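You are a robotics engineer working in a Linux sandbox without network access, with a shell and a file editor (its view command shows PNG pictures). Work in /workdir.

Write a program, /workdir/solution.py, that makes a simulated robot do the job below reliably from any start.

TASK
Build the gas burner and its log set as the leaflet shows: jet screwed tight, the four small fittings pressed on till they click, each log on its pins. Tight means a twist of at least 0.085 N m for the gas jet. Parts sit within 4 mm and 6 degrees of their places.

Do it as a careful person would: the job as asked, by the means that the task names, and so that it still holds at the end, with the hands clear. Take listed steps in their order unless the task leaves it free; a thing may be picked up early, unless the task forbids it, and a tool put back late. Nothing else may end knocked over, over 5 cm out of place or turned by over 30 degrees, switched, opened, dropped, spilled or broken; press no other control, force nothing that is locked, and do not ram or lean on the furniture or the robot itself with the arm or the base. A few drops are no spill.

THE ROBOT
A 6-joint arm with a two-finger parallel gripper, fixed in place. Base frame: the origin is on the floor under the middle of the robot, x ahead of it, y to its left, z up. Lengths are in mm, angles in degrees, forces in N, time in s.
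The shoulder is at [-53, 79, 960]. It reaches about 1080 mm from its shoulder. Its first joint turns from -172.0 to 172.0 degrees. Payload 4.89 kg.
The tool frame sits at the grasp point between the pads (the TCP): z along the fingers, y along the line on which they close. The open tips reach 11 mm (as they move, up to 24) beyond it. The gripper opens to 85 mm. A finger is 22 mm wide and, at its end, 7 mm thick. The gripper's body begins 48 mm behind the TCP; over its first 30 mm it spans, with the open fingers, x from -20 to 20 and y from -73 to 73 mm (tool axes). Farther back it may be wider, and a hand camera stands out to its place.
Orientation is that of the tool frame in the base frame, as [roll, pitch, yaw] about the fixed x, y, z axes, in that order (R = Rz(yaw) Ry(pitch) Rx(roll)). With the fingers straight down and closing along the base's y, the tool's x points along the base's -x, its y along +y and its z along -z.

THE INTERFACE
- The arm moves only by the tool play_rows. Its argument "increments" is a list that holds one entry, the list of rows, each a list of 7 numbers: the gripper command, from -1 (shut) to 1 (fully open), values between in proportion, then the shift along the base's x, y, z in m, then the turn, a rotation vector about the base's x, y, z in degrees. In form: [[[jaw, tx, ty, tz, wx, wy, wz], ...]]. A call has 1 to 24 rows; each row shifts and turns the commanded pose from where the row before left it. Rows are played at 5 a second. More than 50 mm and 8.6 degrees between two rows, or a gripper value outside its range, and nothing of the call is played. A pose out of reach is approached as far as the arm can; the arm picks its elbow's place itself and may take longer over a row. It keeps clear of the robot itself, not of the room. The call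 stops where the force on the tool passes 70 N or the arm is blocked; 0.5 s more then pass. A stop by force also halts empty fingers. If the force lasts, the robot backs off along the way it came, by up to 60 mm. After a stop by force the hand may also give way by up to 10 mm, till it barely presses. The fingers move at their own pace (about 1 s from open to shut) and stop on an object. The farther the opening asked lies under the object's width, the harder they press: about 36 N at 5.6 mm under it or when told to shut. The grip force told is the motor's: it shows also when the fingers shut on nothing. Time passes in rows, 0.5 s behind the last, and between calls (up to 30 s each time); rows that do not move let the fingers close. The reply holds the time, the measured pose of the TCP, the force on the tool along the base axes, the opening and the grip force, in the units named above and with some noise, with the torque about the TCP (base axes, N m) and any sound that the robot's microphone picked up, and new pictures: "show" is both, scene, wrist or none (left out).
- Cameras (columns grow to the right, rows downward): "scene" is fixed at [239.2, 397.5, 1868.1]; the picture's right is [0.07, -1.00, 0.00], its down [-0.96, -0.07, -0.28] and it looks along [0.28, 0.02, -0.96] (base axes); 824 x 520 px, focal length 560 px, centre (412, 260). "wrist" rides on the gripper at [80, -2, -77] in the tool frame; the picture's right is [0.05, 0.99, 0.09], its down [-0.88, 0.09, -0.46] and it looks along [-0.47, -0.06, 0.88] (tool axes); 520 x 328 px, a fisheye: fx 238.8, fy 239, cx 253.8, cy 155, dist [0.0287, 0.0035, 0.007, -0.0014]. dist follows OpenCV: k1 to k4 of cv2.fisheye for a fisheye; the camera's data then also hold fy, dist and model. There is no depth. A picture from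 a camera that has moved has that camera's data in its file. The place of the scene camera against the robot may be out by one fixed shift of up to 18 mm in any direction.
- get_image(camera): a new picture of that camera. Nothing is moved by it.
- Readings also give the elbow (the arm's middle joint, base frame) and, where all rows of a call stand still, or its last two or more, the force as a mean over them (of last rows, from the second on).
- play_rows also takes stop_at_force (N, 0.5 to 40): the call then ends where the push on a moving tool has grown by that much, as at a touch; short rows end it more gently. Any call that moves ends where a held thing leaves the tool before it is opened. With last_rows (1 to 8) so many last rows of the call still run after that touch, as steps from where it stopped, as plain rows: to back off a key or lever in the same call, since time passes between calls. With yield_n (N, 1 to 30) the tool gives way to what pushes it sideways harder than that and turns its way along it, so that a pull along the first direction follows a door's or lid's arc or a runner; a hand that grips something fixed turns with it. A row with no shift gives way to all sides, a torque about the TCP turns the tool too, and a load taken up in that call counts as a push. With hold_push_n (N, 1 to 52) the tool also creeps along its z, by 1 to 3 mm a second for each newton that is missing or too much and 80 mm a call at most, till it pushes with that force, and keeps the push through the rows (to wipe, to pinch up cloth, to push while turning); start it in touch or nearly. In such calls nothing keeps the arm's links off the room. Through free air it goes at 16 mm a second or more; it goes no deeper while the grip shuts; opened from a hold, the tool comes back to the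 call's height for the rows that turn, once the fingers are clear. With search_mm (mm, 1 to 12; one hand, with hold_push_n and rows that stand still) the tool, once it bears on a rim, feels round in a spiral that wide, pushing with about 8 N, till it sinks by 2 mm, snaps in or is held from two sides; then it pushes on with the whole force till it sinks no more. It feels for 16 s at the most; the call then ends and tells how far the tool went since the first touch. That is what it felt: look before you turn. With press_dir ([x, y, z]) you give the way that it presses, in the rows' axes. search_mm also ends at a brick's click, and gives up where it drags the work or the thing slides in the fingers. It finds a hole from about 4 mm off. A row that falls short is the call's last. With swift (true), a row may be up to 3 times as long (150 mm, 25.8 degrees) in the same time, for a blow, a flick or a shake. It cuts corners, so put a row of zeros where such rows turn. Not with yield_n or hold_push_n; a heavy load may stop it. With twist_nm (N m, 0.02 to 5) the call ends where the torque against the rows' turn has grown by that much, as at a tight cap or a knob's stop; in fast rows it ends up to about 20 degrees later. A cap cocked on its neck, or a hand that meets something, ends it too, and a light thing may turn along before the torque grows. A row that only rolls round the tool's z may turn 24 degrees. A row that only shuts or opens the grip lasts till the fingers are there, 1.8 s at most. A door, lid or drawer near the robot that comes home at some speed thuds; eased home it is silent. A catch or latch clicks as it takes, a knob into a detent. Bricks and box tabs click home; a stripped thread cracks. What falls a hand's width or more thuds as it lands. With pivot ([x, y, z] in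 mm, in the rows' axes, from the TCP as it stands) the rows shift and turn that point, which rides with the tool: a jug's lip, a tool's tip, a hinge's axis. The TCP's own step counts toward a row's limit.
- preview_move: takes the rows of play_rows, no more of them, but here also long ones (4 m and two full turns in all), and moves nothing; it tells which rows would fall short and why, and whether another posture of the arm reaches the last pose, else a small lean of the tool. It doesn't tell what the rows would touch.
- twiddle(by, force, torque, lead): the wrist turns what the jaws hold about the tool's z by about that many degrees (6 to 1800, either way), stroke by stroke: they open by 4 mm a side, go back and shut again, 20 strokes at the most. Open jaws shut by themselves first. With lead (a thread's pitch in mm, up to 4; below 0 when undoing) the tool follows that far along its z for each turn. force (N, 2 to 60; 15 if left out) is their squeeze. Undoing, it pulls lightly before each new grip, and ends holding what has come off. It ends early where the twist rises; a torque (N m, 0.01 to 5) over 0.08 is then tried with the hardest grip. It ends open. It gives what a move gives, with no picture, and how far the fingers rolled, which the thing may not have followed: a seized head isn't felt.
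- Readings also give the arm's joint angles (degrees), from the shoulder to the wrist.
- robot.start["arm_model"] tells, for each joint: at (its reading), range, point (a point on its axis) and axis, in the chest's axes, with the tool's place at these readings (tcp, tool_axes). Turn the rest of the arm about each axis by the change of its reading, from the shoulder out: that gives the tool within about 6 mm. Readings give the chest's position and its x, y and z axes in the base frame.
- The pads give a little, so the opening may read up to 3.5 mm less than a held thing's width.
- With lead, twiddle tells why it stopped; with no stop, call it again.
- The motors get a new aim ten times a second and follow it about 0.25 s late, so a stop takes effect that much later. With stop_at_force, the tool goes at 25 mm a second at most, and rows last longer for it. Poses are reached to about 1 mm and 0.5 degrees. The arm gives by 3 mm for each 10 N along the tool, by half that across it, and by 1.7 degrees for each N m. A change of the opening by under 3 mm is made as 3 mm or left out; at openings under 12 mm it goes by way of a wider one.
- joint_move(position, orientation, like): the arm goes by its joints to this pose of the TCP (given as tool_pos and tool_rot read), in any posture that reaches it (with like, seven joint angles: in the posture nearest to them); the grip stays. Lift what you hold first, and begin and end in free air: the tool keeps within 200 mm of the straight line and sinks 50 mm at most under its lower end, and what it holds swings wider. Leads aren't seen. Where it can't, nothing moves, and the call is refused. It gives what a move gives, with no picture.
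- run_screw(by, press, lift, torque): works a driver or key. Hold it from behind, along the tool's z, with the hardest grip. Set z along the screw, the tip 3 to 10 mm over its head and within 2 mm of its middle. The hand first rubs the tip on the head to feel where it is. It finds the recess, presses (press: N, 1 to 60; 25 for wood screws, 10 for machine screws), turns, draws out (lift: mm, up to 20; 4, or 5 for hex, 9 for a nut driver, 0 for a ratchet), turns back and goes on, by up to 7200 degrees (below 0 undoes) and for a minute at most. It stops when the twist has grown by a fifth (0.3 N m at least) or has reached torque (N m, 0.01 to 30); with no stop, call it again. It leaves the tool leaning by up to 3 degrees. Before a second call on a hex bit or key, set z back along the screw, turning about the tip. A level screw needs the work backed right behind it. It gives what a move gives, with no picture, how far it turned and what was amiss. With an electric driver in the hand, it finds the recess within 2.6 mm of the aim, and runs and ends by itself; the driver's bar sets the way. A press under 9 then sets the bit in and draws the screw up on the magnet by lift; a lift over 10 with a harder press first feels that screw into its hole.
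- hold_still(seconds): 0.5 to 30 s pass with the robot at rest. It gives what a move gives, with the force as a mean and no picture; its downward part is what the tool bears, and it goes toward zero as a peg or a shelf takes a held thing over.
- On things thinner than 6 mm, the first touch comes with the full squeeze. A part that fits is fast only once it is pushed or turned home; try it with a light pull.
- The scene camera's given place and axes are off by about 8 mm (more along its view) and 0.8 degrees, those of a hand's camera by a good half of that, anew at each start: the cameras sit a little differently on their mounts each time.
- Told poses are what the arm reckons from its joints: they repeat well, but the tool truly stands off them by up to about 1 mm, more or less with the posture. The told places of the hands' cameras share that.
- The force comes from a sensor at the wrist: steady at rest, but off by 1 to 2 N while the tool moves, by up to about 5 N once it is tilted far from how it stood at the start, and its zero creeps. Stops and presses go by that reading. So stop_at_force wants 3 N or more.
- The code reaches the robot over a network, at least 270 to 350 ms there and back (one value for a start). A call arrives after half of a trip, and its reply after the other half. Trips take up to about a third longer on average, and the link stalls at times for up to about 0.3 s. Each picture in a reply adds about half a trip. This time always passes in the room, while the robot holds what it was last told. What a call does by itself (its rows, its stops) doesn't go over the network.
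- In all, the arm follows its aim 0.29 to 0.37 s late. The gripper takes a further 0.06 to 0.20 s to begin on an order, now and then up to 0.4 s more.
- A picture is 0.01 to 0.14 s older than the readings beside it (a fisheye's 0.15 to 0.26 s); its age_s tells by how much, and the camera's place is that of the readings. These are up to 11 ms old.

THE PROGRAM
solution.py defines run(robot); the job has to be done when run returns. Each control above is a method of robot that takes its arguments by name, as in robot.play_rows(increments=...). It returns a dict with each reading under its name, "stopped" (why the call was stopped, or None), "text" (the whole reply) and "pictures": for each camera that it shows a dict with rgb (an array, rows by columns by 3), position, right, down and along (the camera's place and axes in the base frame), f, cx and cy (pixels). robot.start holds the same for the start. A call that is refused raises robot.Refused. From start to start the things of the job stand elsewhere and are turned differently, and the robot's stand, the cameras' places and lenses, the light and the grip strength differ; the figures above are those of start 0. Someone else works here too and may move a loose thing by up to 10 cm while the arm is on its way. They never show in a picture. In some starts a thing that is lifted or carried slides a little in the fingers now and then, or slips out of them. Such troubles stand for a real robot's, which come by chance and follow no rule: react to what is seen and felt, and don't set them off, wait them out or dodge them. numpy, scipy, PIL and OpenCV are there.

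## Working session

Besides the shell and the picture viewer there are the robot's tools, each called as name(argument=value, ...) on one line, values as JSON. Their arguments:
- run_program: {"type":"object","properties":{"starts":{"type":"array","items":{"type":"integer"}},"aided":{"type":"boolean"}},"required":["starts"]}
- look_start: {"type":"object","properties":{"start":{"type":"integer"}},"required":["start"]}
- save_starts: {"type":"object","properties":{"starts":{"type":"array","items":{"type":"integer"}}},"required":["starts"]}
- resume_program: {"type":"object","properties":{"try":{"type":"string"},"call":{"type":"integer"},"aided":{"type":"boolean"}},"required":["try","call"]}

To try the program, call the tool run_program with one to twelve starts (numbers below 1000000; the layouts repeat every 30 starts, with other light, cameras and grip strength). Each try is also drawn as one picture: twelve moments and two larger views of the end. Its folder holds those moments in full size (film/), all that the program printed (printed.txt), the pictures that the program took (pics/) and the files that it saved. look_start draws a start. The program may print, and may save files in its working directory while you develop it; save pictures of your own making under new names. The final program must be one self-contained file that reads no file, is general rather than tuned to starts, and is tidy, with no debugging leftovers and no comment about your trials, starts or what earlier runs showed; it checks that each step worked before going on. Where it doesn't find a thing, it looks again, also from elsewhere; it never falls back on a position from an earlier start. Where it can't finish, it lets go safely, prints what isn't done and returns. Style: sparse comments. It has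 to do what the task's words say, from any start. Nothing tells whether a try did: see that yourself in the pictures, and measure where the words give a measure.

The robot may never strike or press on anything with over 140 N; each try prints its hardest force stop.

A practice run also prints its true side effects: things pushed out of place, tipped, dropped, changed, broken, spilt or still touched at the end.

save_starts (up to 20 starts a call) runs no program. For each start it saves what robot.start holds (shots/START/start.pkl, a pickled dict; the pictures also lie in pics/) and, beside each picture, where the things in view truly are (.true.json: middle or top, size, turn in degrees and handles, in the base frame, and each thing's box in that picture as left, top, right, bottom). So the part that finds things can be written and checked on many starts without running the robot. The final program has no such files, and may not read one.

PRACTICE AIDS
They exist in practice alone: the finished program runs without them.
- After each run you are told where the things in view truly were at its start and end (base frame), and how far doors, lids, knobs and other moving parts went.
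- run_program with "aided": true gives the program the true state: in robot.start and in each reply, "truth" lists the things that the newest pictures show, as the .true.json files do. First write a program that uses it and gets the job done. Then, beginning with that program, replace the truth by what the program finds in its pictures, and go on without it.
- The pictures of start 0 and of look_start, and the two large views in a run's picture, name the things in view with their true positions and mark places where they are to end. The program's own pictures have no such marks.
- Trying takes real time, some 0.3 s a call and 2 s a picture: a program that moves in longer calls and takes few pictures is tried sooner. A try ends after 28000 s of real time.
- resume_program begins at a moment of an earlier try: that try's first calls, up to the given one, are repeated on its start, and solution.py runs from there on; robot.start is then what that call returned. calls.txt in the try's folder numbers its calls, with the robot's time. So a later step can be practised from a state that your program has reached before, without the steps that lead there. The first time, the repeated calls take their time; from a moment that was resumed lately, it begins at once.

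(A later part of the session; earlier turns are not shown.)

```bash
cd /workdir; cat dev/src/03_vision.py dev/src/04_finding.py
```

```text
# ---------------------------------------------------------------- pictures and outline fitting

class View:
    """A picture, its camera, and the hand as it stood when it was taken."""

    def __init__(self, picture, tool=None, width=85):
        self.rgb = picture['rgb']
        U, _, Vt = np.linalg.svd(np.array([picture['right'], picture['down'], picture['along']]).T)
        self.told = self.T = pose(picture['position'], U @ Vt)
        self.f = np.array([picture['f'], picture.get('fy', picture['f'])])
        self.c = np.array([picture['cx'], picture['cy']])
        self.k = picture['dist'] if picture.get('model') == 'fisheye' else None
        self.tool = tool
        self.hand = [] if tool is None else [(hand_shape(round(width)), tool)]
        r, g, b = cv2.split(self.rgb.astype(np.float32))
        self.channels = cv2.GaussianBlur(np.dstack([(r + g + b) / 3, 1.2 * (r - g), (r + g) / 2 - b]),
                                         (0, 0), 0.5)
        r, g, b = cv2.split(np.log(cv2.GaussianBlur(self.rgb.astype(np.float32), (0, 0), 0.7) + 12))
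        self.shades = np.dstack([(r + g + b) / 3, r - g, g - b])
        self.chances, self.covers = {}, {}

    def again(self, mount):
        """The same picture, with a better value for the camera's error."""
        self.T, self.covers = self.told @ mount, {}
        return self

    def bulge(self, angle):
        a = angle * angle
        return 1 + a * (self.k[0] + a * (self.k[1] + a * (self.k[2] + a * self.k[3])))

    def pixels(self, local):
        if self.k is None:
            return local[..., :2] / np.maximum(local[..., 2:], 1e-3) * self.f + self.c
        r = np.hypot(local[..., 0], local[..., 1]) + 1e-9
        angle = np.minimum(np.arctan2(r, local[..., 2]), 1.5)
        return local[..., :2] * (angle * self.bulge(angle) / r)[..., None] * self.f + self.c

    def project(self, points):
        return self.pixels(apply(inverse(self.T), points))

    def rays(self, uv):
        m = (np.asarray(uv, float) - self.c) / self.f
        if self.k is None:
            return unit(np.concatenate([m, np.ones_like(m[..., :1])], -1)) @ self.T[:3, :3].T
        r = angle = norm(m, axis=-1, keepdims=True) + 1e-9
        for _ in range(6):
            angle = r / self.bulge(angle)
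        return np.concatenate([m * np.sin(angle) / r, np.cos(angle)], -1) @ self.T[:3, :3].T

    def inside(self, uv, margin=5):
        rows, cols = self.rgb.shape[:2]
        ok = (uv >= margin).all(-1) & (uv[..., 0] < cols - 1 - margin) & (uv[..., 1] < rows - 1 - margin)
        if self.k is not None:
            ok &= norm(uv - (cols / 2, rows / 2), axis=-1) < 0.52 * cols
        return ok

    def mask(self, scene=()):
        """One where neither the hand nor the scene is in the picture, at half size."""
        if not self.covers:
            rows, cols = self.rgb.shape[:2]
            uv = np.dstack(np.meshgrid(np.arange(0, cols, 2), np.arange(0, rows, 2)))
            self.covers = {'frame': self.inside(uv, 3), 'rays': self.rays(uv).reshape(-1, 3) @ self.T[:3, :3]}
        free = self.covers['frame'].copy()
        for shape, T in (*self.hand, *scene):
            key = shape, T.tobytes()
            if key not in self.covers:
                self.covers[key] = cast([(shape, inverse(self.T) @ T)], np.zeros(3), self.covers['rays']) < 0
            free &= self.covers[key].reshape(free.shape)
        return np.float32(free)

    def shades_at(self, points):
        uv = self.project(points)
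        return sample(self.shades, uv[None])[0][sample(self.mask(), uv[None] / 2)[0] > 0.99]


def sample(image, uv, mode=cv2.INTER_LINEAR):
    uv = np.asarray(uv, np.float32)
    return cv2.remap(image, uv[..., 0], uv[..., 1], mode, borderMode=cv2.BORDER_REPLICATE)


def passes(rays, centre, radius):
    along = rays @ centre
    return (centre @ centre - along ** 2 < radius ** 2) & (along > -radius)


def cast(scene, origin, rays):
    """Index of the first solid that each ray meets, or -1."""
    nearest, first, k = np.full(len(rays), np.inf), np.full(len(rays), -1), 0
    for shape, T in scene:
        o = (origin - T[:3, 3]) @ T[:3, :3]
        near = np.nonzero(passes(rays, apply(T, shape.middle) - origin, shape.radius))[0]
        d = rays[near] @ T[:3, :3]
        for solid in shape.solids:
            close = passes(d, solid.middle - o, solid.radius) if len(near) else near
            if close.any():
                i, slope = near[close], d[close] @ solid.planes[:, :3].T
                t = -(solid.planes[:, :3] @ o + solid.planes[:, 3]) / np.where(slope == 0, 1e-9, slope)
                enter = np.where(slope < 0, t, -np.inf).max(1)
                leave = np.where(slope >= 0, t, np.inf).min(1)
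                hit = (enter < leave) & (enter > 0) & (enter < nearest[i])
                nearest[i[hit]], first[i[hit]] = enter[hit], k
            k += 1
    return first


def outline(view, shape, T, others=()):
    """Visible outline of a shape: points in its own frame, their pixels, outward normals and solids."""
    eye = apply(inverse(T), view.T[:3, 3])
    rows = [np.zeros((0, 7))]
    for k, solid in enumerate(shape.solids):
        if solid.radius * view.f[0] < 1.9 * norm(solid.middle - eye):
            continue
        d = unit(solid.points - eye)
        ahead = unit(d.mean(0))
        if (d @ ahead).min() < 0.05:
            continue
        side = unit(np.cross(ahead, (0.3, 0.5, 0.81)))
        flat = np.c_[d @ side, d @ np.cross(ahead, side)] / (d @ ahead)[:, None]
        i = cv2.convexHull(np.float32(flat * 1000), returnPoints=False)[:, 0]
        j = np.roll(i, -1)
        length = norm(d[i] - d[j], axis=1) * view.f[0] + 1e-9
        ends = np.r_[0, np.cumsum(length)]
        step = 1.5 if ends[-1] < 300 else 4.0
        at = np.arange(step / 2, ends[-1], step)
        e = np.searchsorted(ends, at, side='right') - 1
        a, b = solid.points[i[e]], solid.points[j[e]]
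        t = (at - ends[e]) / length[e]
        wa, wb = (1 - t) * norm(b - eye, axis=1), t * norm(a - eye, axis=1)
        out = unit(np.cross(a - eye, b - eye))
        out *= -np.sign(out @ ahead)[:, None]
        rows.append(np.c_[a + (b - a) * (wb / (wa + wb))[:, None], out, np.full(len(e), k)])
    rows = np.vstack(rows)
    points, out, origin = apply(T, rows[:, :3]), rows[:, 3:6] @ T[:3, :3].T, view.T[:3, 3]
    uv, rays = view.project(points), unit(points - origin)
    scene = [(shape, T), *others, *view.hand]
    tones = np.array([s.tone for part, _ in scene for s in part.solids] + ['table'])
    inner = cast(scene, origin, unit(rays - out * 0.5 / view.f[0]))
    outer = cast(scene, origin, unit(rays + out / view.f[0]))
    ok = view.inside(uv) & (inner == rows[:, 6]) & (tones[inner] != tones[outer]) & (tones[outer] != 'hand')
    normals = unit(view.project(points + 0.1 * out) - uv)
    return rows[ok, :3], uv[ok], normals[ok], [shape.solids[k] for k in inner[ok]]


def find_edges(view, uv, normals, hole, reach):
    """Offset along each normal of the likeliest edge, and its contrast."""
    steps = np.arange(-reach - 1.5, reach + 1.6, 0.5)
    profile = sample(view.channels, uv[:, None] + normals[:, None] * steps[:, None], cv2.INTER_CUBIC)
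    change = profile[:, 3:] - profile[:, :-3]
    contrast = norm(change, axis=2)
    contrast[hole] = np.maximum(change[hole, :, 0], 0) * 60 / (profile[hole, :, 0].max(1, keepdims=True) + 10)
    at = (steps[3:] + steps[:-3]) / 2
    mid = contrast[:, 1:-1]
    worth = mid * (mid >= contrast[:, :-2]) * (mid > contrast[:, 2:]) * np.exp(-0.6 * (at[1:-1] / reach) ** 2)
    row, j = np.arange(len(uv)), worth.argmax(1) + 1
    a, b, c = contrast[row, j - 1], contrast[row, j], contrast[row, j + 1]
    found = worth.max(1) > 0
    offset = at[j] + 0.25 * (a - c) / np.minimum(a - 2 * b + c, -1e-6)
    return np.where(found, offset, reach), np.where(found, b, 0)


def fit_outline(place, spread, shape, views, others=(), reaches=(5, 3, 2, 1.5)):
    """Adjusts parameters x until the shape's outline lies on the edges in the pictures.

    place(x, view) gives the camera's and the shape's pose; spread tells how far x may stray from zero.
    Returns x and the share of the outline that lies on an edge.
    """
    spread = np.array(spread, float)
    x, agree = np.zeros(len(spread)), 0.0
    for reach in reaches:
        marks = []
        for view in views:
            view.T, T = place(x, view)
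            points, uv, normals, solids = outline(view, shape, T, others)
            if len(points):
                offset, contrast = find_edges(view, uv, normals, np.array([s.tone == 'hole' for s in solids]), reach)
                marks.append((view, points, uv + normals * offset[:, None], normals,
                              np.clip((contrast - 4) / 25, 0, 1), [s.trust for s in solids]))
        if not marks:
            return x, 0.0

        def misses(y):
            out = []
            for view, points, target, normals, *_ in marks:
                camera, T = place(y, view)
                out.append(((view.pixels(apply(inverse(camera) @ T, points)) - target) * normals).sum(1))
            return np.concatenate(out)

        weight, trust = [np.concatenate([m[k] for m in marks]) for k in (4, 5)]
        miss = misses(x)
        slope = np.array([misses(x + 0.01 * e) - miss for e in np.eye(len(x))]).T / 0.01
        step = np.zeros(len(x))
        for scale in np.geomspace(reach / 2, max(0.35, reach / 6), 8):
            w = weight * trust ** min(1, 2 / reach) / (1 + ((miss + slope @ step) / scale) ** 2)
            step = -np.linalg.solve(slope.T @ (slope * w[:, None]) + np.diag(spread ** -2),
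                                    slope.T @ (w * miss) + x / spread ** 2)
        x = x + step
        agree = np.mean((abs(miss + slope @ step) < 0.8) & (weight > 0.15))
    return x, agree


def fit_pose(shape, T, views, spread, others=(), axes=np.eye(3), reaches=(5, 3, 2, 1.5), about=None):
    """Refines a pose; spread limits its shifts and turns along the given axes."""
    frame = pose(apply(T, shape.middle) if about is None else about, axes)
    local = inverse(frame) @ T
    x, agree = fit_outline(lambda y, view: (view.T, frame @ twist(y) @ local),
                           spread, shape, views, others, reaches)
    return frame @ twist(x) @ local, agree


def calibrate(pan, views, mount, others=(), reaches=(9, 7, 5, 4, 3, 2, 1.5, 1.5)):
    """Finds the pan's pose together with the error of the hand camera's told place."""
    def place(x, view):
        return view.told @ mount @ twist(x[4:]), pan @ pose(x[:3], rz(x[3]))

    x, agree = fit_outline(place, [20, 20, 20, 5, 4, 4, 7, 0.6, 0.6, 0.6],
                           SHAPES['burner pan'], views, others, reaches)
    return pan @ pose(x[:3], rz(x[3])), mount @ twist(x[4:]), agree


# ---------------------------------------------------------------- finding things

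# Mean and spread of log brightness against the table, and of log red/green and green/blue against the pan.
TONES = {
    'white': ((0.28, 0.03, 0.07), (0.22, 0.03, 0.04)),
    'shine': ((0.06, 0.01, 0.04), (0.22, 0.025, 0.035)),
    'paper': ((-0.05, 0.03, 0.08), (0.35, 0.03, 0.045)),
    'ash': ((-0.40, 0.07, 0.09), (0.25, 0.035, 0.045)),
    'pan': ((-0.55, 0.0, 0.0), (0.17, 0.02, 0.025)),
    'iron': ((-1.0, 0.04, 0.05), (0.22, 0.04, 0.06)),
    'oak': ((-0.79, 0.27, 0.30), (0.24, 0.05, 0.10)),
    'wood': ((-0.15, 0.23, 0.30), (0.22, 0.05, 0.11)),
    'brass': ((-0.50, 0.26, 0.72), (0.36, 0.08, 0.22)),
    'copper': ((-0.59, 0.55, 0.57), (0.34, 0.12, 0.22)),
    'red': ((-0.59, 0.96, 0.09), (0.25, 0.16, 0.20)),
}


class Palette:
    """Tells the kit's materials from the table, in the light and colour cast of this camera."""

    def __init__(self, pan, views):
        around = np.stack(np.meshgrid(np.arange(-190, 191, 5.0), np.arange(-140, 141, 5.0), [DECK]), -1)
        beyond = np.maximum(abs(around[..., 0]) - 155, abs(around[..., 1]) - 107)
        deck, table = [np.median(np.vstack([v.shades_at(apply(pan, around[zone])) for v in views]), axis=0)
                       for zone in (beyond < -10, beyond > 20)]
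        self.neutral, self.table = deck * (0, 1, 1), (table - deck) * (0, 1, 1)
        self.level = table[0]

    def chance(self, view, tone):
        """Per pixel, how likely it shows this material (or the table)."""
        if not view.chances:
            shades = view.shades - np.float32(self.neutral)
            plain = shades[::2, ::2][view.mask() > 0]
            plain = plain[(abs(plain[:, 1:] - self.table[1:]) < (0.035, 0.05)).all(1), 0]
            shades[..., 0] -= np.percentile(plain, 60) if len(plain) > 800 else self.level

            def density(mean, spread):
                d = ((shades - np.float32(mean)) / np.float32(spread)) ** 2 @ np.ones(3, np.float32)
                return (1 + d / 12) ** -7.5 / np.float32(np.prod(spread))

            table = density(self.table, (0.15, 0.02, 0.032)) \
                + 0.1 * density(self.table - (0.35, 0, 0), (0.2, 0.028, 0.05))
            kinds = {name: 0.3 * density(*TONES[name]) for name in TONES}
            kit = sum(kinds.values())
            view.chances = {name: np.float16(own / (0.9 * own + 0.1 * kit + table + 0.5)) for name, own in kinds.items()}
            view.chances['table'] = np.float16(table / (table + kit + 0.5))
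        return np.float32(view.chances[tone])


class Chart:
    """A level grid over a convex area, onto which pictures are laid."""

    def __init__(self, area, step, margin=0):
        low, high = area.min(0) - margin, area.max(0) + margin + step
        self.xy = np.dstack(np.meshgrid(np.arange(low[0], high[0], step), np.arange(low[1], high[1], step)))
        self.within = cv2.fillConvexPoly(np.zeros(self.xy.shape[:2], np.uint8), np.int32((area - low) / step), 1) > 0
        self.step = step

    def lay(self, views, images, masks, height):
        """The mean of the images on the plane at this height; zero where none sees it."""
        rows, cols = self.within.shape
        coarse = np.dstack(np.meshgrid(np.arange(-2.5, cols + 6, 4), np.arange(-2.5, rows + 6, 4)))
        points = np.dstack([self.xy[0, 0] + coarse * self.step, np.full(coarse.shape[:2], height)])
        total, weights = 0, 0.02
        for view, image, mask in zip(views, images, masks):
            found = np.dstack([view.project(points), unit(points - view.T[:3, 3])[..., 2] ** 4])
            found = cv2.resize(np.float32(found), None, fx=4, fy=4)[4:4 + rows, 4:4 + cols]
            weight = sample(mask, found[..., :2] / 2) * found[..., 2]
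            total = total + np.atleast_3d(sample(image, found[..., :2])) * weight[..., None]
            weights = weights + weight
        return total / weights[..., None]

    def peaks(self, score, count, apart):
        score = np.where(self.within, score, -9)
        for _ in range(count):
            at = np.unravel_index(score.argmax(), score.shape)
            yield at, score[at]
            score[norm(self.xy - self.xy[at], axis=2) < apart] = -9


def disc(centre, radius):
    return np.array([centre[:2] + radius * heading(a)[:2] for a in range(0, 360, 30)])


def resting(name, R):
    """The pose of a part that is turned by R, lies on the plane z = 0 and has its middle over the origin."""
    shape = SHAPES[name]
    return pose([*-(R @ shape.middle)[:2], -(shape.points @ R.T)[:, 2].min()], R)


LIES = {
    'gas jet': [np.eye(3), ry(90)],
    'igniter button': [np.eye(3), ry(90), ry(180)],
    'pilot hood': [ry(89), np.eye(3)],
    'spark electrode': [ry(90), np.eye(3)],
    'flame sensor': [ry(101), np.eye(3)],
}


@lru_cache(None)
def stencils(name, way, step):
    """Height of a part's widest section, and for each yaw that section and the rim round it."""
    shape, lie = SHAPES[name], resting(name, LIES.get(name, [np.eye(3)])[way])
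    n = int((norm(apply(lie, shape.points)[:, :2], axis=1).max() * 1.12 + 12) / step)
    grid = np.dstack(np.meshgrid(*[np.arange(-n, n + 1) * step] * 2))

    def section(T, height):
        return shape.holds(apply(inverse(T), np.dstack([grid, np.full(grid.shape[:2], height)])))

    heights = np.arange(1.0, 54, 2)
    areas = np.array([section(lie, h).sum() for h in heights])
    height = heights[areas > 0.98 * areas.max()].mean()
    upright = abs(lie[2, 2]) > 0.9
    span = 1 if name in LIES and upright else 360 if name in LIES or name == 'burner bar' else 180
    out = []
    for yaw in np.arange(0, span, 15 if name in LIES else 5):
        inside = section(pose(R=rz(yaw)) @ lie, height)
        away = cv2.distanceTransform(np.uint8(~inside), cv2.DIST_L2, 5) * step
        depth = cv2.distanceTransform(np.uint8(inside), cv2.DIST_L2, 5).max() * step
        rim = (away > 3 + 0.06 * depth) & (away < 10 + 0.2 * depth)
        out.append((pose(R=rz(yaw)) @ lie, np.float32(inside / inside.sum()), np.float32(rim / rim.sum())))
    return height, out


def match(chart, name, way, floor, layer):
    """Candidate poses of a part; layer(height) tells where it looks like the part and like its surroundings."""
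    height, turns = stencils(name, way, chart.step)
    like, unlike = cv2.split(layer(floor + height))
    best, which = np.full(like.shape, -9, np.float32), np.zeros(like.shape, int)
    for k, (_, inside, rim) in enumerate(turns):
        score = cv2.filter2D(like, -1, inside, borderType=0) + cv2.filter2D(unlike, -1, rim, borderType=0)
        which[score > best] = k
        best = np.maximum(best, score)
    for at, score in chart.peaks(best, 3, max(12, 0.3 * SHAPES[name].radius)):
        yield shifted(turns[which[at]][0], [*chart.xy[at], floor]), score


def find_pan(views, centre):
    """The pan's pose and the camera's error, from a dark grey oblong on a light, warm ground."""
    chart, images = Chart(disc(centre, 450), 6, 150), []
    for view in views:
        warm = view.shades @ np.float32([1, 1.5, 1.5])
        warm = np.clip(warm - np.percentile(warm[::2, ::2][view.mask() > 0], 70), -1, 0)
        images.append(np.dstack([-warm, warm]))
    masks = [v.mask() for v in views]
    found = []
    for T, _ in match(chart, 'burner pan', 0, centre[2], lambda z: chart.lay(views, images, masks, z)):
        for flip in (0, 180):
            found.append(calibrate(T @ pose(R=rz(flip)), views, np.eye(4)))
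    return max(found, key=lambda f: f[2])


class Table:
    """The table top's height and outline, and the wall along its far edge."""

    def __init__(self, pan, views, palette):
        self.height, chart = pan[2, 3], Chart(disc(pan[:3, 3], 950), 5)
        bare = chart.lay(views, [palette.chance(v, 'table') for v in views], [v.mask() for v in views], self.height)
        solid = cv2.morphologyEx(np.uint8(bare[..., 0] > 0.7), cv2.MORPH_OPEN, np.ones((5, 5)))
        _, labels, stats, _ = cv2.connectedComponentsWithStats(cv2.dilate(solid, np.ones((9, 9))))
        top = (labels == 1 + stats[1:, 4].argmax()) & (solid > 0)
        self.area = cv2.convexHull(np.float32(chart.xy[top]))[:, 0]
        a, b, c, _ = cv2.boxPoints(cv2.minAreaRect(self.area))
        back = unit(min(a - b, c - b, key=norm))
        back *= np.sign(back @ ((a + c) / 2 - SHOULDER[:2]))
        self.wall = np.r_[back, 0], (self.area @ back).max()

    def inset(self, point):
        return cv2.pointPolygonTest(self.area, (float(point[0]), float(point[1])), True)


def find_leaflet(pan, views, palette, table):
    """The leaflet, from the large patch that it hides of the table top."""
    chart = Chart(table.area, 5, 60)
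    images = [1 - 2 * palette.chance(v, 'table') for v in views]
    hidden = chart.lay(views, images, [v.mask([(pan.shape, pan.T)]) for v in views], table.height)[..., 0]
    hidden, found = hidden * chart.within, []
    for T, _ in match(chart, 'leaflet', 0, table.height, lambda z: np.dstack([hidden, -hidden])):
        thing = Thing('leaflet', T)
        if T[:3, 1] @ (thing.middle() - SHOULDER) < 0:
            thing.spin(180)
        found.append((thing, settle(thing, views, (), 20, (9, 6, 4, 3, 2, 1.5))))
    return max(found, key=lambda f: f[1])


def settle(thing, views, others=(), spread=6.0, reaches=(4, 3, 2, 1.5)):
    """Refines the pose of a thing that lies still; returns the share of its outline that agrees."""
    loose = thing.name == 'burner bar' and len(views) > 1
    axes = rz(bearing(thing.T[:3, 0])) if loose else np.eye(3)
    thing.T, agree = fit_pose(thing.shape, thing.T, views, [spread, spread, 3 if loose else 0.05, 4 if loose else 0.05,
                                                            1.5 if loose else 0.05, 10], others, axes, reaches)
    return agree


def find(name, views, palette, floor, area, known, ways=(0,)):
    """The likeliest place of a part among what the known things leave uncovered, and its worth."""
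    shape, others = SHAPES[name], [(t.shape, t.T) for t in known]
    chart = Chart(area, 2 if name in LIES else 3.5, shape.radius)
    masks, images = [v.mask(others) for v in views], []
    for view in views:
        own, table = palette.chance(view, shape.tone), palette.chance(view, 'table')
        images.append(np.dstack([own - table, 0.5 * table - own]))
    best = None, 0
    for way in ways:
        for T, score in match(chart, name, way, floor, lambda z: chart.lay(views, images, masks, z)):
            if score < max(0.2, best[1]):
                break
            for flip in (0, 180) if name == 'burner bar' or name in LIES and abs(T[2, 2]) < 0.9 else (0,):
                thing = Thing(name, T)
                thing.spin(flip)
                worth = score * settle(thing, views, others, 6, (4, 3, 2, 1.5) if name in LIES else (7, 5, 3, 2, 1.5))
                best = max(best, (thing, worth), key=lambda b: b[1])
    return best
```

```bash
cd /workdir; cat dev/src/05_arm.py dev/src/06_grasps.py
```

```text
# ---------------------------------------------------------------- the arm

SHOULDER = np.array([60.0, 0.0, 960.0])
UPPER_ARM, FOREARM, SIDE_STEP, WRIST_LINK, TOOL_LENGTH = 425.0, 392.0, 134.0, 100.0, 242.0
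STRETCH, FOLD = 814.0, 230.0


def posture(T):
    """Base turn, wrist radius, TCP height and the three wrist angles that give a tool pose."""
    wrist = T[:3, 3] - TOOL_LENGTH * T[:3, 2] - SHOULDER
    base = bearing(wrist) - np.degrees(np.arcsin(min(1, SIDE_STEP / norm(wrist[:2]))))
    out, left = heading(base), heading(base + 90)
    link = unit(np.cross(T[:3, 2], left))
    spin = np.degrees(np.arctan2(T[:3, 1] @ link, -T[:3, 0] @ link))
    return np.array([base, (wrist - WRIST_LINK * link) @ out, T[2, 3],
                     np.degrees(np.arctan2(link[2], link @ out)), angle_between(T[:3, 2], left), spin])


def linkage(q):
    """Tool axes and the three wrist joints' places, from the forearm on, of a posture."""
    base, radius, height, lift, swing, spin = q
    R = rz(base) @ ry(-lift) @ rx(90 - swing) @ ry(180) @ rz(spin)
    link = rz(base) @ ry(-lift)[:, 0]
    first = SHOULDER + radius * heading(base)
    first[2] = height - TOOL_LENGTH * R[2, 2] - WRIST_LINK * link[2]
    second = first + SIDE_STEP * heading(base + 90)
    return R, np.array([first, second, second + WRIST_LINK * link])


def tool_pose(q):
    """The tool pose of a posture, drawn in as far as the arm's length asks."""
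    rise = linkage(q)[1][0, 2] - SHOULDER[2]
    R, joints = linkage([q[0], min(q[1], np.sqrt(max(STRETCH ** 2 - rise ** 2, 0))), *q[2:]])
    return pose(joints[2] + TOOL_LENGTH * R[:, 2], R)


def reachable(T):
    q = posture(T)
    span = norm(linkage(q)[1][0] - SHOULDER)
    return FOLD < span <= STRETCH + 0.01 and q[1] > 150 and abs(q[0]) < 168 and abs(q[5]) < 171 \
        and abs(q[3]) < 75 and 20 < q[4] < 160


def between(A, B, step=45.0, angle=8.0):
    """Poses along the straight way from A to B."""
    d, w = B[:3, 3] - A[:3, 3], turn_vector(B[:3, :3] @ A[:3, :3].T)
    n = max(1, int(np.ceil(max(norm(d) / step, norm(w) / angle))))
    return [pose(A[:3, 3] + d * k / n, turn(w * k / n) @ A[:3, :3]) for k in range(1, n + 1)]


def sweep(a, b):
    """Poses along the even change from one posture to another."""
    change = abs(b - a) * (14, 1, 1, 6, 6, 5.5)
    n = max(1, int(np.ceil(norm(change) / 38)))
    return [tool_pose(a + (b - a) * k / n) for k in range(1, n + 1)]


class Arm:
    def __init__(self, robot):
        self.robot, self.opening, self.mount, self.heard = robot, 85.0, np.eye(4), ''
        self.read(robot.start)
        picture = robot.start['pictures'].get('wrist') or robot.get_image(camera='wrist')['pictures']['wrist']
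        self.camera = inverse(self.T) @ View(picture).told

    def read(self, reply):
        self.reply = reply
        self.T = pose(reply['tool_pos'], Rotation.from_euler('xyz', reply['tool_rot'], degrees=True).as_matrix())
        self.force, self.torque = np.array(reply['ft_force']), np.array(reply['ft_torque'])
        self.width = reply['width']
        self.heard += str(reply.get('heard', ''))
        return reply['stopped']

    def play(self, steps, **options):
        """Plays steps of shift and turn; returns why the arm stopped early, if it did."""
        jaw = float(np.clip(self.opening / 42.5 - 1, -1, 1))
        rows = [[jaw, *(float(v) / 1000 for v in s[:3]), *(float(v) for v in s[3:])] for s in steps]
        options.setdefault('show', 'none')
        for k in range(0, len(rows), 24):
            stop = self.read(self.robot.play_rows(increments=[rows[k:k + 24]], **options))
            if stop:
                return stop
        return None

    def follow(self, poses, **options):
        steps, last = [], self.T
        for target in poses:
            for T in between(last, target, 48.0, 8.4):
                steps.append([*(T[:3, 3] - last[:3, 3]), *turn_vector(T[:3, :3] @ last[:3, :3].T)])
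                last = T
        return self.play(steps + [np.zeros(6)], **options)

    def line(self, T, step=20.0, **options):
        return self.follow(between(self.T, T, step, 5.0), **options)

    def trim(self, T):
        """Takes out what is left of the error, in the whole steps that the arm resolves."""
        for _ in range(3):
            d, w = T[:3, 3] - self.T[:3, 3], turn_vector(T[:3, :3] @ self.T[:3, :3].T)
            step = np.r_[np.round(d) * (abs(d) > 0.62), np.round(2 * w) / 2 * (abs(w) > 0.3)]
            if not step.any():
                return
            n = int(max(norm(d) / 10, norm(w) / 3)) + 1
            self.play([step / n] * n + [np.zeros(6)])

    def slide(self, d, step, force=None):
        """A straight shift that ends early at a touch of the given force."""
        n = max(1, int(np.ceil(norm(d) / step - 1e-6)))
        options = {'stop_at_force': force} if force else {}
        return self.play([np.r_[np.asarray(d) / n, 0, 0, 0]] * n, **options)

    def jaws(self, opening):
        self.opening = opening
        return self.play([np.zeros(6)] * 3)

    def look(self):
        picture = self.robot.get_image(camera='wrist')['pictures']['wrist']
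        return View(picture, self.T, self.width).again(self.mount)

    def aimed(self, target, distance, R):
        """The tool pose with axes R whose camera looks at the target."""
        return pose(target - R @ (self.camera[:3, 3] + distance * self.camera[:3, 2]), R)


def backed(T, distance):
    return shifted(T, -distance * T[:3, 2])


def raised(T, height):
    return tool_pose(posture(shifted(T, height * UP)))


def hand_axes(side, pitch=0.0):
    """Fingers down with the camera toward the given bearing, then swung toward that side."""
    return rz(side) @ rx(180) @ ry(pitch)


# ---------------------------------------------------------------- clearance

def box_gap(boxes, points):
    """Least signed distance of the points from any of the boxes."""
    d = abs(points[:, None] - boxes.mean(1)) - (boxes[:, 1] - boxes[:, 0]) / 2
    return (norm(np.maximum(d, 0), axis=2) + np.minimum(d.max(2), 0)).min()


CORNERS = np.array(list(itertools.product((0, 1), repeat=3)))


def corners(boxes, T):
    return apply(T, boxes[:, CORNERS, (0, 1, 2)].reshape(-1, 3))


class Room:
    """The table, the wall behind it and what stands on it."""

    FAR = 30.0

    def __init__(self, table, things):
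        self.table, self.things = table, things

    def bounds_gap(self, points, floor=True):
        gap = self.table.wall[1] - (points @ self.table.wall[0]).max()
        return min(gap, points[:, 2].min() - self.table.height) if floor else gap

    def gap(self, boxes, T, floor=True):
        points, back = corners(boxes, T), inverse(T)
        gap = min(self.FAR, self.bounds_gap(points, floor))
        for thing in self.things:
            if gap < 0:
                break
            if box_gap(boxes, apply(back, thing.middle())[None]) - thing.shape.radius > gap:
                continue
            skin = apply(back @ thing.T, thing.shape.skin())
            skin = skin[((skin > boxes[:, 0].min(0) - gap) & (skin < boxes[:, 1].max(0) + gap)).all(1)]
            if len(skin):
                gap = min(gap, box_gap(boxes, skin))
            if gap < 4 and thing.shape.holds(apply(inverse(thing.T), points)).any():
                gap = min(gap, -1)
        return gap

    def arm_gap(self, T):
        first, second, third = linkage(posture(T))[1]
        inward = unit(SHOULDER - first)
        balls = np.array([first, second, third, (first + second) / 2, (second + third) / 2,
                          first + 90 * inward, first + 180 * inward])
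        gap = min(self.FAR, self.bounds_gap(balls) - 65)
        for thing in self.things:
            if norm(balls - thing.middle(), axis=1).min() - thing.shape.radius - 65 < gap:
                skin = apply(thing.T, thing.shape.skin()[::3])
                gap = min(gap, norm(skin[:, None] - balls, axis=2).min() - 65)
        return gap

    def finger_gap(self, T, width):
        return self.gap(hand_boxes(round(width))[:4], T, floor=False)

    def body_gap(self, T, width):
        return min(self.gap(hand_boxes(round(width))[4:], T), self.arm_gap(T))

    def hand_gap(self, T, width):
        return min(self.gap(hand_boxes(round(width)), T), self.arm_gap(T))


# ---------------------------------------------------------------- grasps

# Width between the pads, the point to hold, and how far below it the fingertips may reach.
Hold = namedtuple('Hold', 'width contact depth')
HOLDS = {
    'gas jet': Hold(18, (0, 0, 8), 6),
    'igniter button': Hold(23.6, (0, 0, 11), 8.5),
    'pilot hood': Hold(16.8, (0, 0, 9.5), 7),
    'spark electrode': Hold(16.8, (0, 0, 10.5), 7),
    'flame sensor': Hold(16.6, (0, 0, 9), 7),
    'burner bar': Hold(25.6, (40, 0, 15), 7),
    'grate bar': Hold(17.4, (0, 0, 51), 8),
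    'oak log': Hold(46, (0, 0, 14.6), 11),
    'ash log': Hold(40, (0, 0, 15), 11),
    'birch log': Hold(28.6, (0, 0, 10.8), 8),
    'charred log': Hold(28.8, (0, 0, 10.8), 8),
}
Grasp = namedtuple('Grasp', 'cost T opening')
Plan = namedtuple('Plan', 'cost grasp seat')


def pad_pose(contact, R, along, depth, width, opening, floor):
    """The tool pose with axes R whose pads straddle a line through the contact, centred on it."""
    down = unit(R[:, 2] - (R[:, 2] @ along) * along)
    lean = R[:, 2] @ along
    slope = max(abs(lean), 1e-3) / (R[:, 2] @ down)
    corner = np.array([11 * np.sign(R[:, 0] @ down), 0, tip_reach(width)])
    if abs(lean) < 1e-3:
        corner[0] = 0

    def placed(h):
        span = -h * slope + min(h / slope, 22 / (R[:, 2] @ down) - h * slope)
        return pose(contact + h * down - along * np.sign(lean) * (abs(lean) >= 1e-3) * span / 2 - R @ corner, R)

    lowest = min(corners(hand_boxes(round(w))[:4], placed(depth))[:, 2].min() for w in (width, opening))
    depth += min(0, lowest - floor) / -down[2]
    return placed(depth), depth


def grasps(thing, floor, rolls=(0,)):
    """Ways to take a part as it lies, the handiest first."""
    hold, T = HOLDS[thing.name], thing.T
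    small = thing.name in LIES
    upright = small and abs(T[2, 2]) > 0.8
    pitches = (0, 15, -15, 25, -25, 35, -35, 40, -40, 45, -45, 50, -50, 55, -55, 60, -60)
    if upright:
        lines = [heading(bearing(T[:3, 0]) + a) for a in range(30, 390, 60 if thing.name == 'gas jet' else 20)]
    else:
        lines = [sign * T[:3, 2 if small else 0] for sign in (1, -1)]
    shifts = (0,) if small else (0, -12, 12, -25, 25, -40, 40)
    out = []
    for along, pitch, shift, roll, margin in itertools.product(lines, pitches, shifts, rolls, (7, 4)):
        across = unit(np.cross(along, UP))
        R = np.array([along, across, np.cross(along, across)]).T @ rx(roll) @ ry(pitch)
        contact, opening = apply(T, hold.contact) + shift * along, hold.width + 2 * margin
        for _ in range(3):
            grasp, depth = pad_pose(contact, R, along, hold.depth + abs(pitch) / 15, hold.width, opening, floor + 1.8)
            if not small or upright or R[:, 2] @ T[:3, 2] > -0.3:
                break
            # The fingertips must not reach far past the foot of a part that is to be stood up.
            contact = contact - T[:3, 2] * (2.5 + corners(hand_boxes(round(hold.width))[:2], inverse(T) @ grasp)[:, 2].min())
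        if depth > 3:
            cost = abs(pitch) / 15 + abs(shift) / 8 + abs(roll) / 4 + (7 - margin) / 2
            out.append(Grasp(cost + max(0, 6 - depth), grasp, opening))
    return sorted(out, key=lambda g: g.cost)


def tightness(room, poses, opening):
    """A cost for how close the hand comes to things at these poses; infinite where it cannot go."""
    cost = 0
    for T in poses:
        body = room.body_gap(T, opening) if reachable(T) else 0
        finger = room.finger_gap(T, opening) if body > 5 else 0
        if finger < 1:
            return np.inf
        cost = max(cost, max(0, 16 - body) / 3 + max(0, 4 - finger) * 1.5)
    return cost


def awkwardness(T):
    """A cost for setting a part down with the hand at this pose."""
    if not reachable(T):
        return np.inf
    q = posture(T)
    return abs(q[3]) / 20 + abs(q[4] - 90) / 20 + max(0, abs(q[5]) - 130) / 10 + 8 * max(0, -T[2, 0])


def setting(room, name, held, seats, limit):
    """The cost and number of the handiest seat for a part that is held so."""
    best = limit, None
    for cost, k in sorted((awkwardness(seat @ held), k) for k, seat in enumerate(seats)):
        if cost >= best[0]:
            break
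        there, T = Room(room.table, room.things + [Thing(name, seats[k])]), seats[k] @ held
        cost += tightness(there, [T, shifted(T, 25 * UP)], HOLDS[name].width + 9)
        best = min(best, (cost, k), key=lambda b: b[0])
    return best


def plan(room, thing, seats, options, limit=30, settings=None):
    """The best of the grasps that serve both to take the part and to put it on one of the seats."""
    rest = Room(room.table, [t for t in room.things if t is not thing])
    best, settings, most = None, {} if settings is None else settings, limit
    for k, grasp in enumerate(options):
        if grasp.cost + settings.get(k, [0])[0] >= limit or not reachable(grasp.T):
            continue
        held = inverse(thing.T) @ grasp.T
        if any(seat[2, :3] @ held[:3, 2] < -0.4 for seat in seats):
            cost = grasp.cost + tightness(room, [backed(grasp.T, d) for d in (0, 20, 40)], grasp.opening)
            if cost < limit and k not in settings:
                settings[k] = setting(rest, thing.name, held, seats, most - grasp.cost)
            if cost < limit and settings[k][1] is not None and cost + settings[k][0] < limit:
                limit = cost + settings[k][0]
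                best = Plan(limit, grasp, seats[settings[k][1]])
    return best
```

```bash
cd /workdir; cat dev/src/07_bench.py dev/src/08_hands.py dev/src/09_job.py
```

```text
# ---------------------------------------------------------------- moving about and looking

SEARCH_ORDER = ['oak log', 'ash log', 'burner bar', 'grate bar', 'grate bar', 'birch log', 'birch log', 'charred log',
                'igniter button', 'flame sensor', 'pilot hood', 'spark electrode', 'gas jet']
SURE = 0.35


class Bench:
    """What the robot knows of the table, and how it moves over it."""

    def __init__(self, robot):
        self.robot, self.arm = robot, Arm(robot)
        self.things, self.mounted = [], []
        self.pan = self.table = self.palette = None
        self.load = self.held = None

    def room(self, *without):
        return Room(self.table, [t for t in self.things if t is not self.load and t not in without])

    def scenery(self, *without):
        return [(t.shape, self.arm.T @ self.held if t is self.load else t.T) for t in self.things if t not in without]

    def gap(self, T):
        room = self.room()
        gap = room.hand_gap(T, self.arm.width)
        return min(gap, room.gap(self.load.shape.boxes, T @ self.held)) if self.load else gap

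    def overhang(self, T):
        """How far the fingers and their load reach below the TCP."""
        points = corners(hand_boxes(round(self.arm.width))[:4], T)
        if self.load:
            points = np.vstack([points, apply(T @ self.held, self.load.shape.points)])
        return T[2, 3] - points[:, 2].min()

    def route(self, goal):
        a, b = posture(self.arm.T), posture(goal)
        ends = [min(self.gap(T), 8) - 1.5 for T in (self.arm.T, goal)]
        if norm(goal[:3, 3] - self.arm.T[:3, 3]) < 70 and abs(a - b)[3:].max() < 25:
            path = between(self.arm.T, goal, 15, 4)
            if all(self.gap(T) > min(ends) for T in path):
                return path
        for height, radius in sorted(itertools.product((90, 120, 155, 200, 250, 310), (999, 600, 480, 380)),
                                     key=lambda v: v[0] - v[1] / 3):
            over = [np.r_[q[:2], max(q[2], self.table.height + height + self.overhang(T)), q[3:]]
                    for q, T in ((a, self.arm.T), (b, goal))]
            inner = [np.r_[q[0], min(q[1], radius), q[2:]] for q in over]
            legs = [sweep(p, q) for p, q in zip([a, over[0], *inner, over[1]], [over[0], *inner, over[1], b])]
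            needs = ends[0], ends[0], 18, ends[1], ends[1]
            if all(self.gap(T) > needs[k] for k in (2, 1, 3, 0, 4) for T in legs[k]):
                return sum(legs, [])
        raise Trouble('no free way for the arm')

    def go(self, goal):
        arm = self.arm
        for _ in range(2):
            stop = arm.follow(self.route(goal))
            if stop:
                break
            if norm(arm.T[:3, 3] - goal[:3, 3]) < 6:
                return
            note('short', arm.T[:3, 3] - goal[:3, 3], posture(goal))  #DBG
        raise Trouble(f'the arm stopped on its way ({stop})')

    def view_of(self, target, distance, side=None, pitch=20):
        """Takes a picture of a point from the nearest free pose to the one asked."""
        side = bearing(self.arm.T[:3, 0]) if side is None else side
        changes = itertools.product(range(-165, 181, 15), range(-60, 21, 10), (0, 30, 60, 110))
        for veer, lean, more in sorted(changes, key=lambda c: abs(c[0]) / 3 + abs(c[1]) + c[2] / 2):
            T = self.arm.aimed(target, distance + more, hand_axes(side + veer, pitch + lean))
            if reachable(T) and T[2, 3] - self.overhang(T) > self.table.height + 45 and self.gap(T) > 22:
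                self.go(T)
                return self.arm.look()
        raise Trouble('no free place to look from')

    def overview(self):
        """Pictures from along an arc high over the table."""
        scene = View(self.robot.start['pictures']['scene']).T
        centre = scene[:3, 3] + scene[:3, 2] * (SHOULDER[2] - 220 - scene[2, 3]) / scene[2, 2]
        turns = bearing(centre - SHOULDER) + np.array([-60, -42, -24, -6, 12, 30, 48])
        views = []
        for b in turns if bearing(self.arm.T[:3, 3] - SHOULDER) < turns[3] else turns[::-1]:
            T = pose(SHOULDER + 620 * heading(b) + 80 * UP, hand_axes(b - 90))
            if self.table:
                self.go(T)
            else:
                self.arm.follow(sweep(posture(self.arm.T), posture(T)))
            views.append(self.arm.look())
        return views, centre

    def survey(self):
        views, centre = self.overview()
        T, self.arm.mount, agree = find_pan(views, centre)
        if agree < 0.5:
            raise Trouble('the burner pan is not to be seen')
        self.pan, self.palette = Thing('burner pan', T), Palette(T, views)
        self.table = Table(T, views, self.palette)
        self.things = [self.pan, find_leaflet(self.pan, views, self.palette, self.table)[0]]
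        inward = bearing(SHOULDER - self.pan.middle())
        for x, y, distance, side, pitch in ((-70, -20, 215, -120, 25), (70, -20, 215, -60, -5), (0, 0, 280, -20, 25),
                                            (-60, -40, 235, 20, -15), (80, -30, 215, 70, 25), (0, -20, 235, 130, 5)):
            views.append(self.view_of(apply(T, (x, y, DECK)), distance, inward + side, pitch))
        for reaches in (9, 7, 5, 4, 3, 2), (2, 1.5, 1.5):
            self.pan.T, self.arm.mount, agree = calibrate(self.pan.T, views, self.arm.mount, (), reaches)
        note('pan', self.pan.T[:3, 3], agree, 'mount', self.arm.mount[:3, 3], turn_vector(self.arm.mount[:3, :3]))  #DBG
        views = [v.again(self.arm.mount) for v in views]
        self.palette = Palette(self.pan.T, views)
        self.table = Table(self.pan.T, views, self.palette)
        self.things[1] = find_leaflet(self.pan, views, self.palette, self.table)[0]
        for name in SEARCH_ORDER + ['wooden rest']:
            thing, worth = find(name, views, self.palette, self.table.height, self.table.area, self.things)
            note(name, worth, thing and off(thing))  #DBG
            if worth > SURE or thing and name == 'wooden rest':
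                self.things.append(thing)

    def spot(self, thing, views, area):
        """Looks for a loose part in the pictures; tells whether it is there."""
        known = [t for t in self.things if t is not thing and t.name != 'wooden rest']
        ways = range(len(LIES.get(thing.name, [0])))
        found, worth = find(thing.name, views, self.palette, self.table.height, area, known, ways)
        note('spot', thing.name, worth, found and off(found))  #DBG
        if worth > SURE:
            thing.T = found.T
        return worth > SURE

    def locate(self, thing):
        """Finds a loose part from close by, wherever it has got to."""
        for _ in range(4):
            place = thing.middle()
            views = [self.view_of(place, 160 + 0.5 * thing.shape.radius)]
            side = bearing(self.arm.T[:3, 0])
            if thing.name == 'burner bar':
                views += [self.view_of(apply(thing.T, (x, 0, 10)), 190, side + x, -5) for x in (-90, 90)]
            if not self.spot(thing, views, disc(place, 40)):
                views += [self.view_of(place, 300, side + veer) for veer in (0, 90)]
                if not self.spot(thing, views, disc(place, 200)) \
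                        and not self.spot(thing, self.overview()[0], self.table.area):
                    break
            elif norm(thing.middle() - place) < 25:
                return
        raise Trouble(f'the {thing.name} is not to be seen')

    def assembly(self):
        """The pan and what is mounted on it, as one shape."""
        return Shape(*[Solid(s.tone, apply(inverse(self.pan.T) @ t.T, s.points), s.trust)
                       for t in [self.pan] + self.mounted for s in t.shape.solids])

    def register(self, views):
        """Fits the pan and what is on it to fresh pictures."""
        others = self.scenery(self.pan, *self.mounted)
        T, agree = fit_pose(self.assembly(), self.pan.T, views, (2, 2, 0.6, 0.02, 0.02, 0.6), others,
                            reaches=(4, 3, 2, 1.5))
        change = T @ inverse(self.pan.T)
        note('register', T[:3, 3] - self.pan.T[:3, 3], turn_vector(change[:3, :3]), agree)  #DBG
        for thing in [self.pan] + self.mounted:
            thing.T = change @ thing.T
        return agree


# ---------------------------------------------------------------- handling

# A part's place in the pan's frame, and how far above it the part is clear of its pins.
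Place = namedtuple('Place', 'name x y z yaw entry')
PLACES = [
    Place('gas jet', -122, SPINE, 22.2, None, 8),
    Place('burner bar', 0, SPINE, 34, 0, 12),
    *[Place(name, x, STUD_ROW, 20.2, None, 10) for name, x in STUDS.items()],
    *[Place('grate bar', x, SPINE, DECK, 90, 14) for x in (-80, 80)],
    Place('ash log', 0, SPINE - 45, 71, 0, 22.5),
    Place('oak log', 0, SPINE + 45, 71, 0, 22.5),
    Place('birch log', -79, SPINE, 105.2, 115, 15),
    Place('birch log', 79, SPINE, 105.2, 65, 15),
    Place('charred log', 0, SPINE, 105.2, 90, 15),
]
HANDY = 6, 9


class Hands(Bench):
    def grip(self, thing, grasp):
        """Takes hold of a part if it is still where it was seen."""
        arm, held, before = self.arm, inverse(grasp.T) @ thing.T, thing.middle()
        arm.jaws(grasp.opening)
        self.go(backed(grasp.T, 35))
        view = arm.look()
        agree = settle(thing, [view], self.scenery(thing), 2)
        note('last look', agree, thing.middle() - before, off(thing))  #DBG
        draw(view, [(thing.shape, thing.T)], 'last')  #DBG
        if agree < 0.35 or norm(thing.middle() - before) > 4:
            return False
        T = shifted(grasp.T, thing.middle() - before)
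        arm.trim(backed(T, 35))
        if not arm.slide(T[:3, 3] - arm.T[:3, 3], 5, 7):
            arm.trim(T)
            held = shifted(held, (T[:3, 3] - arm.T[:3, 3]) @ T[:3, :3] * (1, 0, 1))
            arm.jaws(0)
            note('gripped', arm.width, arm.force, arm.T[:3, 3] - T[:3, 3])  #DBG
            if -5 < arm.width - HOLDS[thing.name].width < 3:
                self.load, self.held = thing, held
                arm.slide(25 * UP, 8)
                note('lifted', arm.width, arm.force, arm.torque)  #DBG
                return True
            arm.jaws(grasp.opening)
        arm.line(backed(T, 40))
        return False

    def release(self, margin=5):
        """Opens the fingers a little and draws the hand back."""
        arm, thing = self.arm, self.load
        thing.T = arm.T @ self.held
        arm.jaws(HOLDS[thing.name].width + 2 * margin)
        self.load = None
        arm.line(backed(arm.T, 40), 10)

    def put(self, T):
        """Sets the held part down on the table."""
        arm = self.arm
        self.go(shifted(T, 20 * UP) @ inverse(self.held))
        self.measure(arm.look())
        arm.trim(shifted(T, 6 * UP) @ inverse(self.held))
        arm.slide(-8 * UP, 1.5, 3)
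        note('put', (arm.T @ self.held)[2, 3] - T[2, 3], arm.force)  #DBG
        self.release()

    def free_spots(self, thing):
        """Places on the table with room round them, the best first."""
        chart = Chart(self.table.area, 10, 20)
        free = np.uint8(chart.within)
        inset = cv2.distanceTransform(free, cv2.DIST_L2, 5) * chart.step
        for other in self.room(thing).things:
            outline = cv2.convexHull(np.int32((apply(other.T, other.shape.points)[:, :2] - chart.xy[0, 0]) / chart.step))
            cv2.fillConvexPoly(free, outline, 0)
        free[~chart.within] = 1
        space = cv2.distanceTransform(free, cv2.DIST_L2, 5) * chart.step - 0.6 * thing.shape.radius
        score = 100 + np.minimum(space, 90) - 0.2 * np.maximum(abs(norm(chart.xy - SHOULDER[:2], axis=2) - 620), 100) \
            - 0.03 * norm(chart.xy - thing.middle()[:2], axis=2)
        score[(inset < 0.6 * thing.shape.radius + 45) | (space < 20)] = 0
        return [np.r_[chart.xy[at], self.table.height] for at, worth in chart.peaks(score, 10, 70) if worth > 0]

    def ways(self, thing, place):
        options = grasps(thing, self.table.height)
        if thing.name == 'gas jet':
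            return [g for g in options if g.T[2, 2] < -0.999]
        if thing.name == 'burner bar':
            tab = apply(thing.T, (122, 0, 12))
            return [g for g in options if 55 < apply(inverse(g.T), tab)[0] < 88]
        return options

    def stages(self, thing, place):
        """Poses on the table from which the part can well be taken to its place."""
        lie = min(LIES.get(thing.name, [np.eye(3)]), key=lambda R: abs(R[2, 2] - thing.T[2, 2]))
        lie = resting(thing.name, lie if thing.name not in LIES else thing.T[:3, :3])
        options = self.ways(Thing(thing.name, shifted(lie, self.table.height * UP)), place)
        room, found, settings = self.room(thing), [], {}
        for spot, yaw in itertools.product(self.free_spots(thing), range(0, 360, 30)):
            move = pose(spot, rz(yaw)) @ pose(-self.table.height * UP)
            there = Thing(thing.name, pose(spot, rz(yaw)) @ lie)
            if room.gap(thing.shape.boxes, there.T, False) > 12:
                onward = plan(Room(self.table, room.things + [there]), there, self.seats(place),
                              [g._replace(T=move @ g.T) for g in options], HANDY[thing.name in LIES], settings)
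                found += [there.T] * bool(onward)
            if len(found) > 7:
                break
        return found

    def fetch(self, thing, place):
        """Moves a part to where it is easier to take."""
        found = plan(self.room(), thing, self.stages(thing, place), grasps(thing, self.table.height, (0, 10, -10)))
        note('fetch', thing.name, found and (found.cost, posture(found.grasp.T).round(), found.seat[:3, 3]))  #DBG
        if not found:
            raise Trouble(f'the {thing.name} cannot be reached')
        if self.grip(thing, found.grasp):
            self.put(found.seat)

    def measure(self, view):
        """Fits the held part to a picture."""
        tool, thing = self.arm.T, self.load
        keep(self, 'measure')  #DBG
        T, agree = fit_pose(thing.shape, tool @ self.held, [view], (1.5, 0.6, 1, 0.7, 2, 1), self.scenery(thing),
                            tool[:3, :3], (4, 3, 2, 1.5), apply(tool, (0, 0, 16)))
        held = inverse(tool) @ T
        note('measure', apply(held, thing.shape.middle) - apply(self.held, thing.shape.middle), turn_vector(held[:3, :3] @ self.held[:3, :3].T), agree, off(Thing(thing.name, T)))  #DBG
        self.held = held
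        return agree

    def seats(self, place):
        yaws = range(0, 360, 15) if place.yaw is None else [place.yaw + a for a in (0, 180)]
        loose = pose(4 * UP if place.name in STUDS else (0, 0, 0))
        return [self.pan.T @ loose @ pose(place[1:4], rz(a)) for a in yaws[:1 if place.name == 'burner bar' else None]]

    def nearest_seat(self, place):
        """The seat that asks the least turn of the held part."""
        R = (self.arm.T @ self.held)[:3, :3]
        if place.yaw is None:
            tilt = unit(np.cross(R[:, 2], UP)) * angle_between(R[:, 2], UP)
            return pose(apply(self.pan.T, place[1:4]), turn(tilt) @ R)
        return max(self.seats(place), key=lambda seat: seat[:3, 0] @ R[:, 0])

    def align(self, place, height):
        arm = self.arm
        for _ in range(3):
            view = arm.look()
            self.register([view])
            self.measure(view)
            draw(view, [(self.load.shape, arm.T @ self.held), (self.assembly(), self.pan.T)], 'align')  #DBG
            goal = shifted(self.nearest_seat(place), height * UP) @ inverse(self.held)
            far = norm(goal[:3, 3] - arm.T[:3, 3])
            arm.trim(goal)
            note('aligned', far, arm.T[:3, 3] - goal[:3, 3], turn_vector(arm.T[:3, :3] @ goal[:3, :3].T))  #DBG
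            if far < 1.5:
                break

    def height(self, place):
        """How far the held part is above its seat."""
        return (self.arm.T @ self.held)[2, 3] - self.pan.T[2, 3] - place.z


# ---------------------------------------------------------------- the job

# The fingers' opening, and the height on a fitting at which their tips bear when they press it on.
PRESS = {'pilot hood': (0, 36), 'spark electrode': (5, 28.6), 'flame sensor': (0, 44), 'igniter button': (0, 21.2)}


class Job(Hands):
    def take(self, place):
        """Gets a part into the hand in a way that suits its place; returns the seat to make for."""
        thing = min((t for t in self.things if t.name == place.name and t not in self.mounted),
                    key=lambda t: norm(t.middle() - self.pan.middle()))
        for _ in range(6):
            self.locate(thing)
            found = plan(self.room(), thing, self.seats(place), self.ways(thing, place), HANDY[thing.name in LIES] + 2)
            if not found:
                self.fetch(thing, place)
                continue
            note('plan', thing.name, found.cost, posture(found.grasp.T).round(), posture(found.seat @ inverse(thing.T) @ found.grasp.T).round())  #DBG
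            if self.grip(thing, found.grasp):
                return found.seat
        raise Trouble(f'the {thing.name} could not be taken')

    def ease(self, place):
        """Lowers the held part, giving way to the pins' chamfers; tells whether it went on."""
        arm, still = self.arm, [np.zeros(6)] * 2
        arm.play(still)
        force, torque = arm.force, arm.torque
        arm.slide(-(self.height(place) + 3) * UP, 1.5, 4)
        for _ in range(16):
            push, wrench = arm.force - force, (arm.torque - torque)[2]
            note('ease', self.height(place), push, arm.torque - torque)  #DBG
            if self.height(place) < (5 if place.name == 'gas jet' else 2):
                break
            aside = np.round(unit(push[:2])) * (norm(push[:2]) > max(1.2, 0.35 * push[2]))
            veer = 0.5 * np.sign(wrench) * (place.yaw is not None and abs(wrench) > 0.1)
            step = np.r_[aside, -1.5 * (push[2] < 5), 0, 0, veer]
            if not step.any():
                break
            arm.play([step] + still)
        arm.slide(max(0, (arm.force - force)[2] / 2.5 - 0.5) * UP, 3)
        return self.height(place) < max(5.5, place.entry - 7)

    def lower(self, place):
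        """Feels the held part onto its pins."""
        arm = self.arm
        for k in range(9):
            if k % 3 < 2:
                self.align(place, place.entry + 3)
            miss = 1.8 * heading(137 * k) * (k > 1)
            arm.trim(shifted(self.nearest_seat(place), miss + (place.entry + 3) * UP) @ inverse(self.held))
            if self.ease(place):
                return
            arm.slide((place.entry + 3 - self.height(place)) * UP, 3)
        raise Trouble(f'the {place.name} does not go onto its place')

    def screw(self):
        arm = self.arm
        for _ in range(3):
            stop = arm.read(self.robot.twiddle(by=1500, force=15, torque=0.12, lead=1))
            arm.jaws(0)
            slack = arm.torque[2]
            for _ in range(20):
                arm.play([(0, 0, 0, 0, 0, -1.5), np.zeros(6), np.zeros(6)])
                note('twist', arm.torque[2] - slack)  #DBG
                if arm.torque[2] - slack > 0.17:
                    return
        raise Trouble('the gas jet does not come tight')

    def press(self, thing):
        """Presses a fitting down with the fingertips till it clicks."""
        arm, (opening, height) = self.arm, PRESS[thing.name]
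        top = apply(thing.T, (0, 0, height))
        arm.jaws(opening)
        side, room = bearing(arm.T[:3, 0]), self.room(thing)
        poses = [pose(top + tip_reach(opening) * UP, hand_axes(side + a)) for a in range(-180, 180, 15)]
        T = min(poses, key=lambda T: tightness(room, [T], opening) + angle_between(T[:3, 0], heading(side)) / 90)
        self.go(shifted(T, 25 * UP))
        arm.trim(shifted(T, 15 * UP))
        arm.slide(-19 * UP, 2, 5)
        note('touched', arm.T[:3, 3] - T[:3, 3], arm.force)  #DBG
        for _ in range(10):
            if 'snap' in arm.heard or arm.force[2] > 52:
                break
            arm.play([(0, 0, -1.5, 0, 0, 0)] * 2 + [np.zeros(6)])
            note('pressing', arm.T[:3, 3] - T[:3, 3], arm.force)  #DBG
        for _ in range(5):
            if arm.force[2] > 6:
                arm.play([(0, 0, (arm.force[2] - 3) / 3, 0, 0, 0), np.zeros(6)])
        arm.jaws(16)
        arm.slide(25 * UP, 6)
        if 'snap' not in arm.heard:
            raise Trouble(f'the {thing.name} does not click')

    def mount(self, place):
        arm = self.arm
        seat = self.take(place)
        thing, arm.heard = self.load, ''
        self.go(shifted(seat, (place.entry + 28) * UP) @ inverse(self.held))
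        self.align(place, place.entry + 28)
        arm.trim(shifted(self.nearest_seat(place), (place.entry + 3) * UP) @ inverse(self.held))
        snapshot(self)  #DBG
        self.lower(place)
        if place.name == 'gas jet':
            self.screw()
        seat = self.nearest_seat(place)
        self.release()
        thing.T = pose(apply(self.pan.T, place[1:4]), seat[:3, :3])
        self.mounted.append(thing)
        if place.name in PRESS:
            self.press(thing)
        view = self.view_of(thing.middle(), 170 + 0.5 * thing.shape.radius)
        self.register([view])
        T, agree = fit_pose(thing.shape, thing.T, [view], (2, 2, 2, 1, 1, 1), self.scenery(thing))
        note('check', thing.name, apply(inverse(thing.T) @ T, thing.shape.middle) - thing.shape.middle, turn_vector(thing.T[:3, :3].T @ T[:3, :3]), agree, off(thing))  #DBG
        draw(view, [(thing.shape, T)], 'check')  #DBG
        snapshot(self)  #DBG
```

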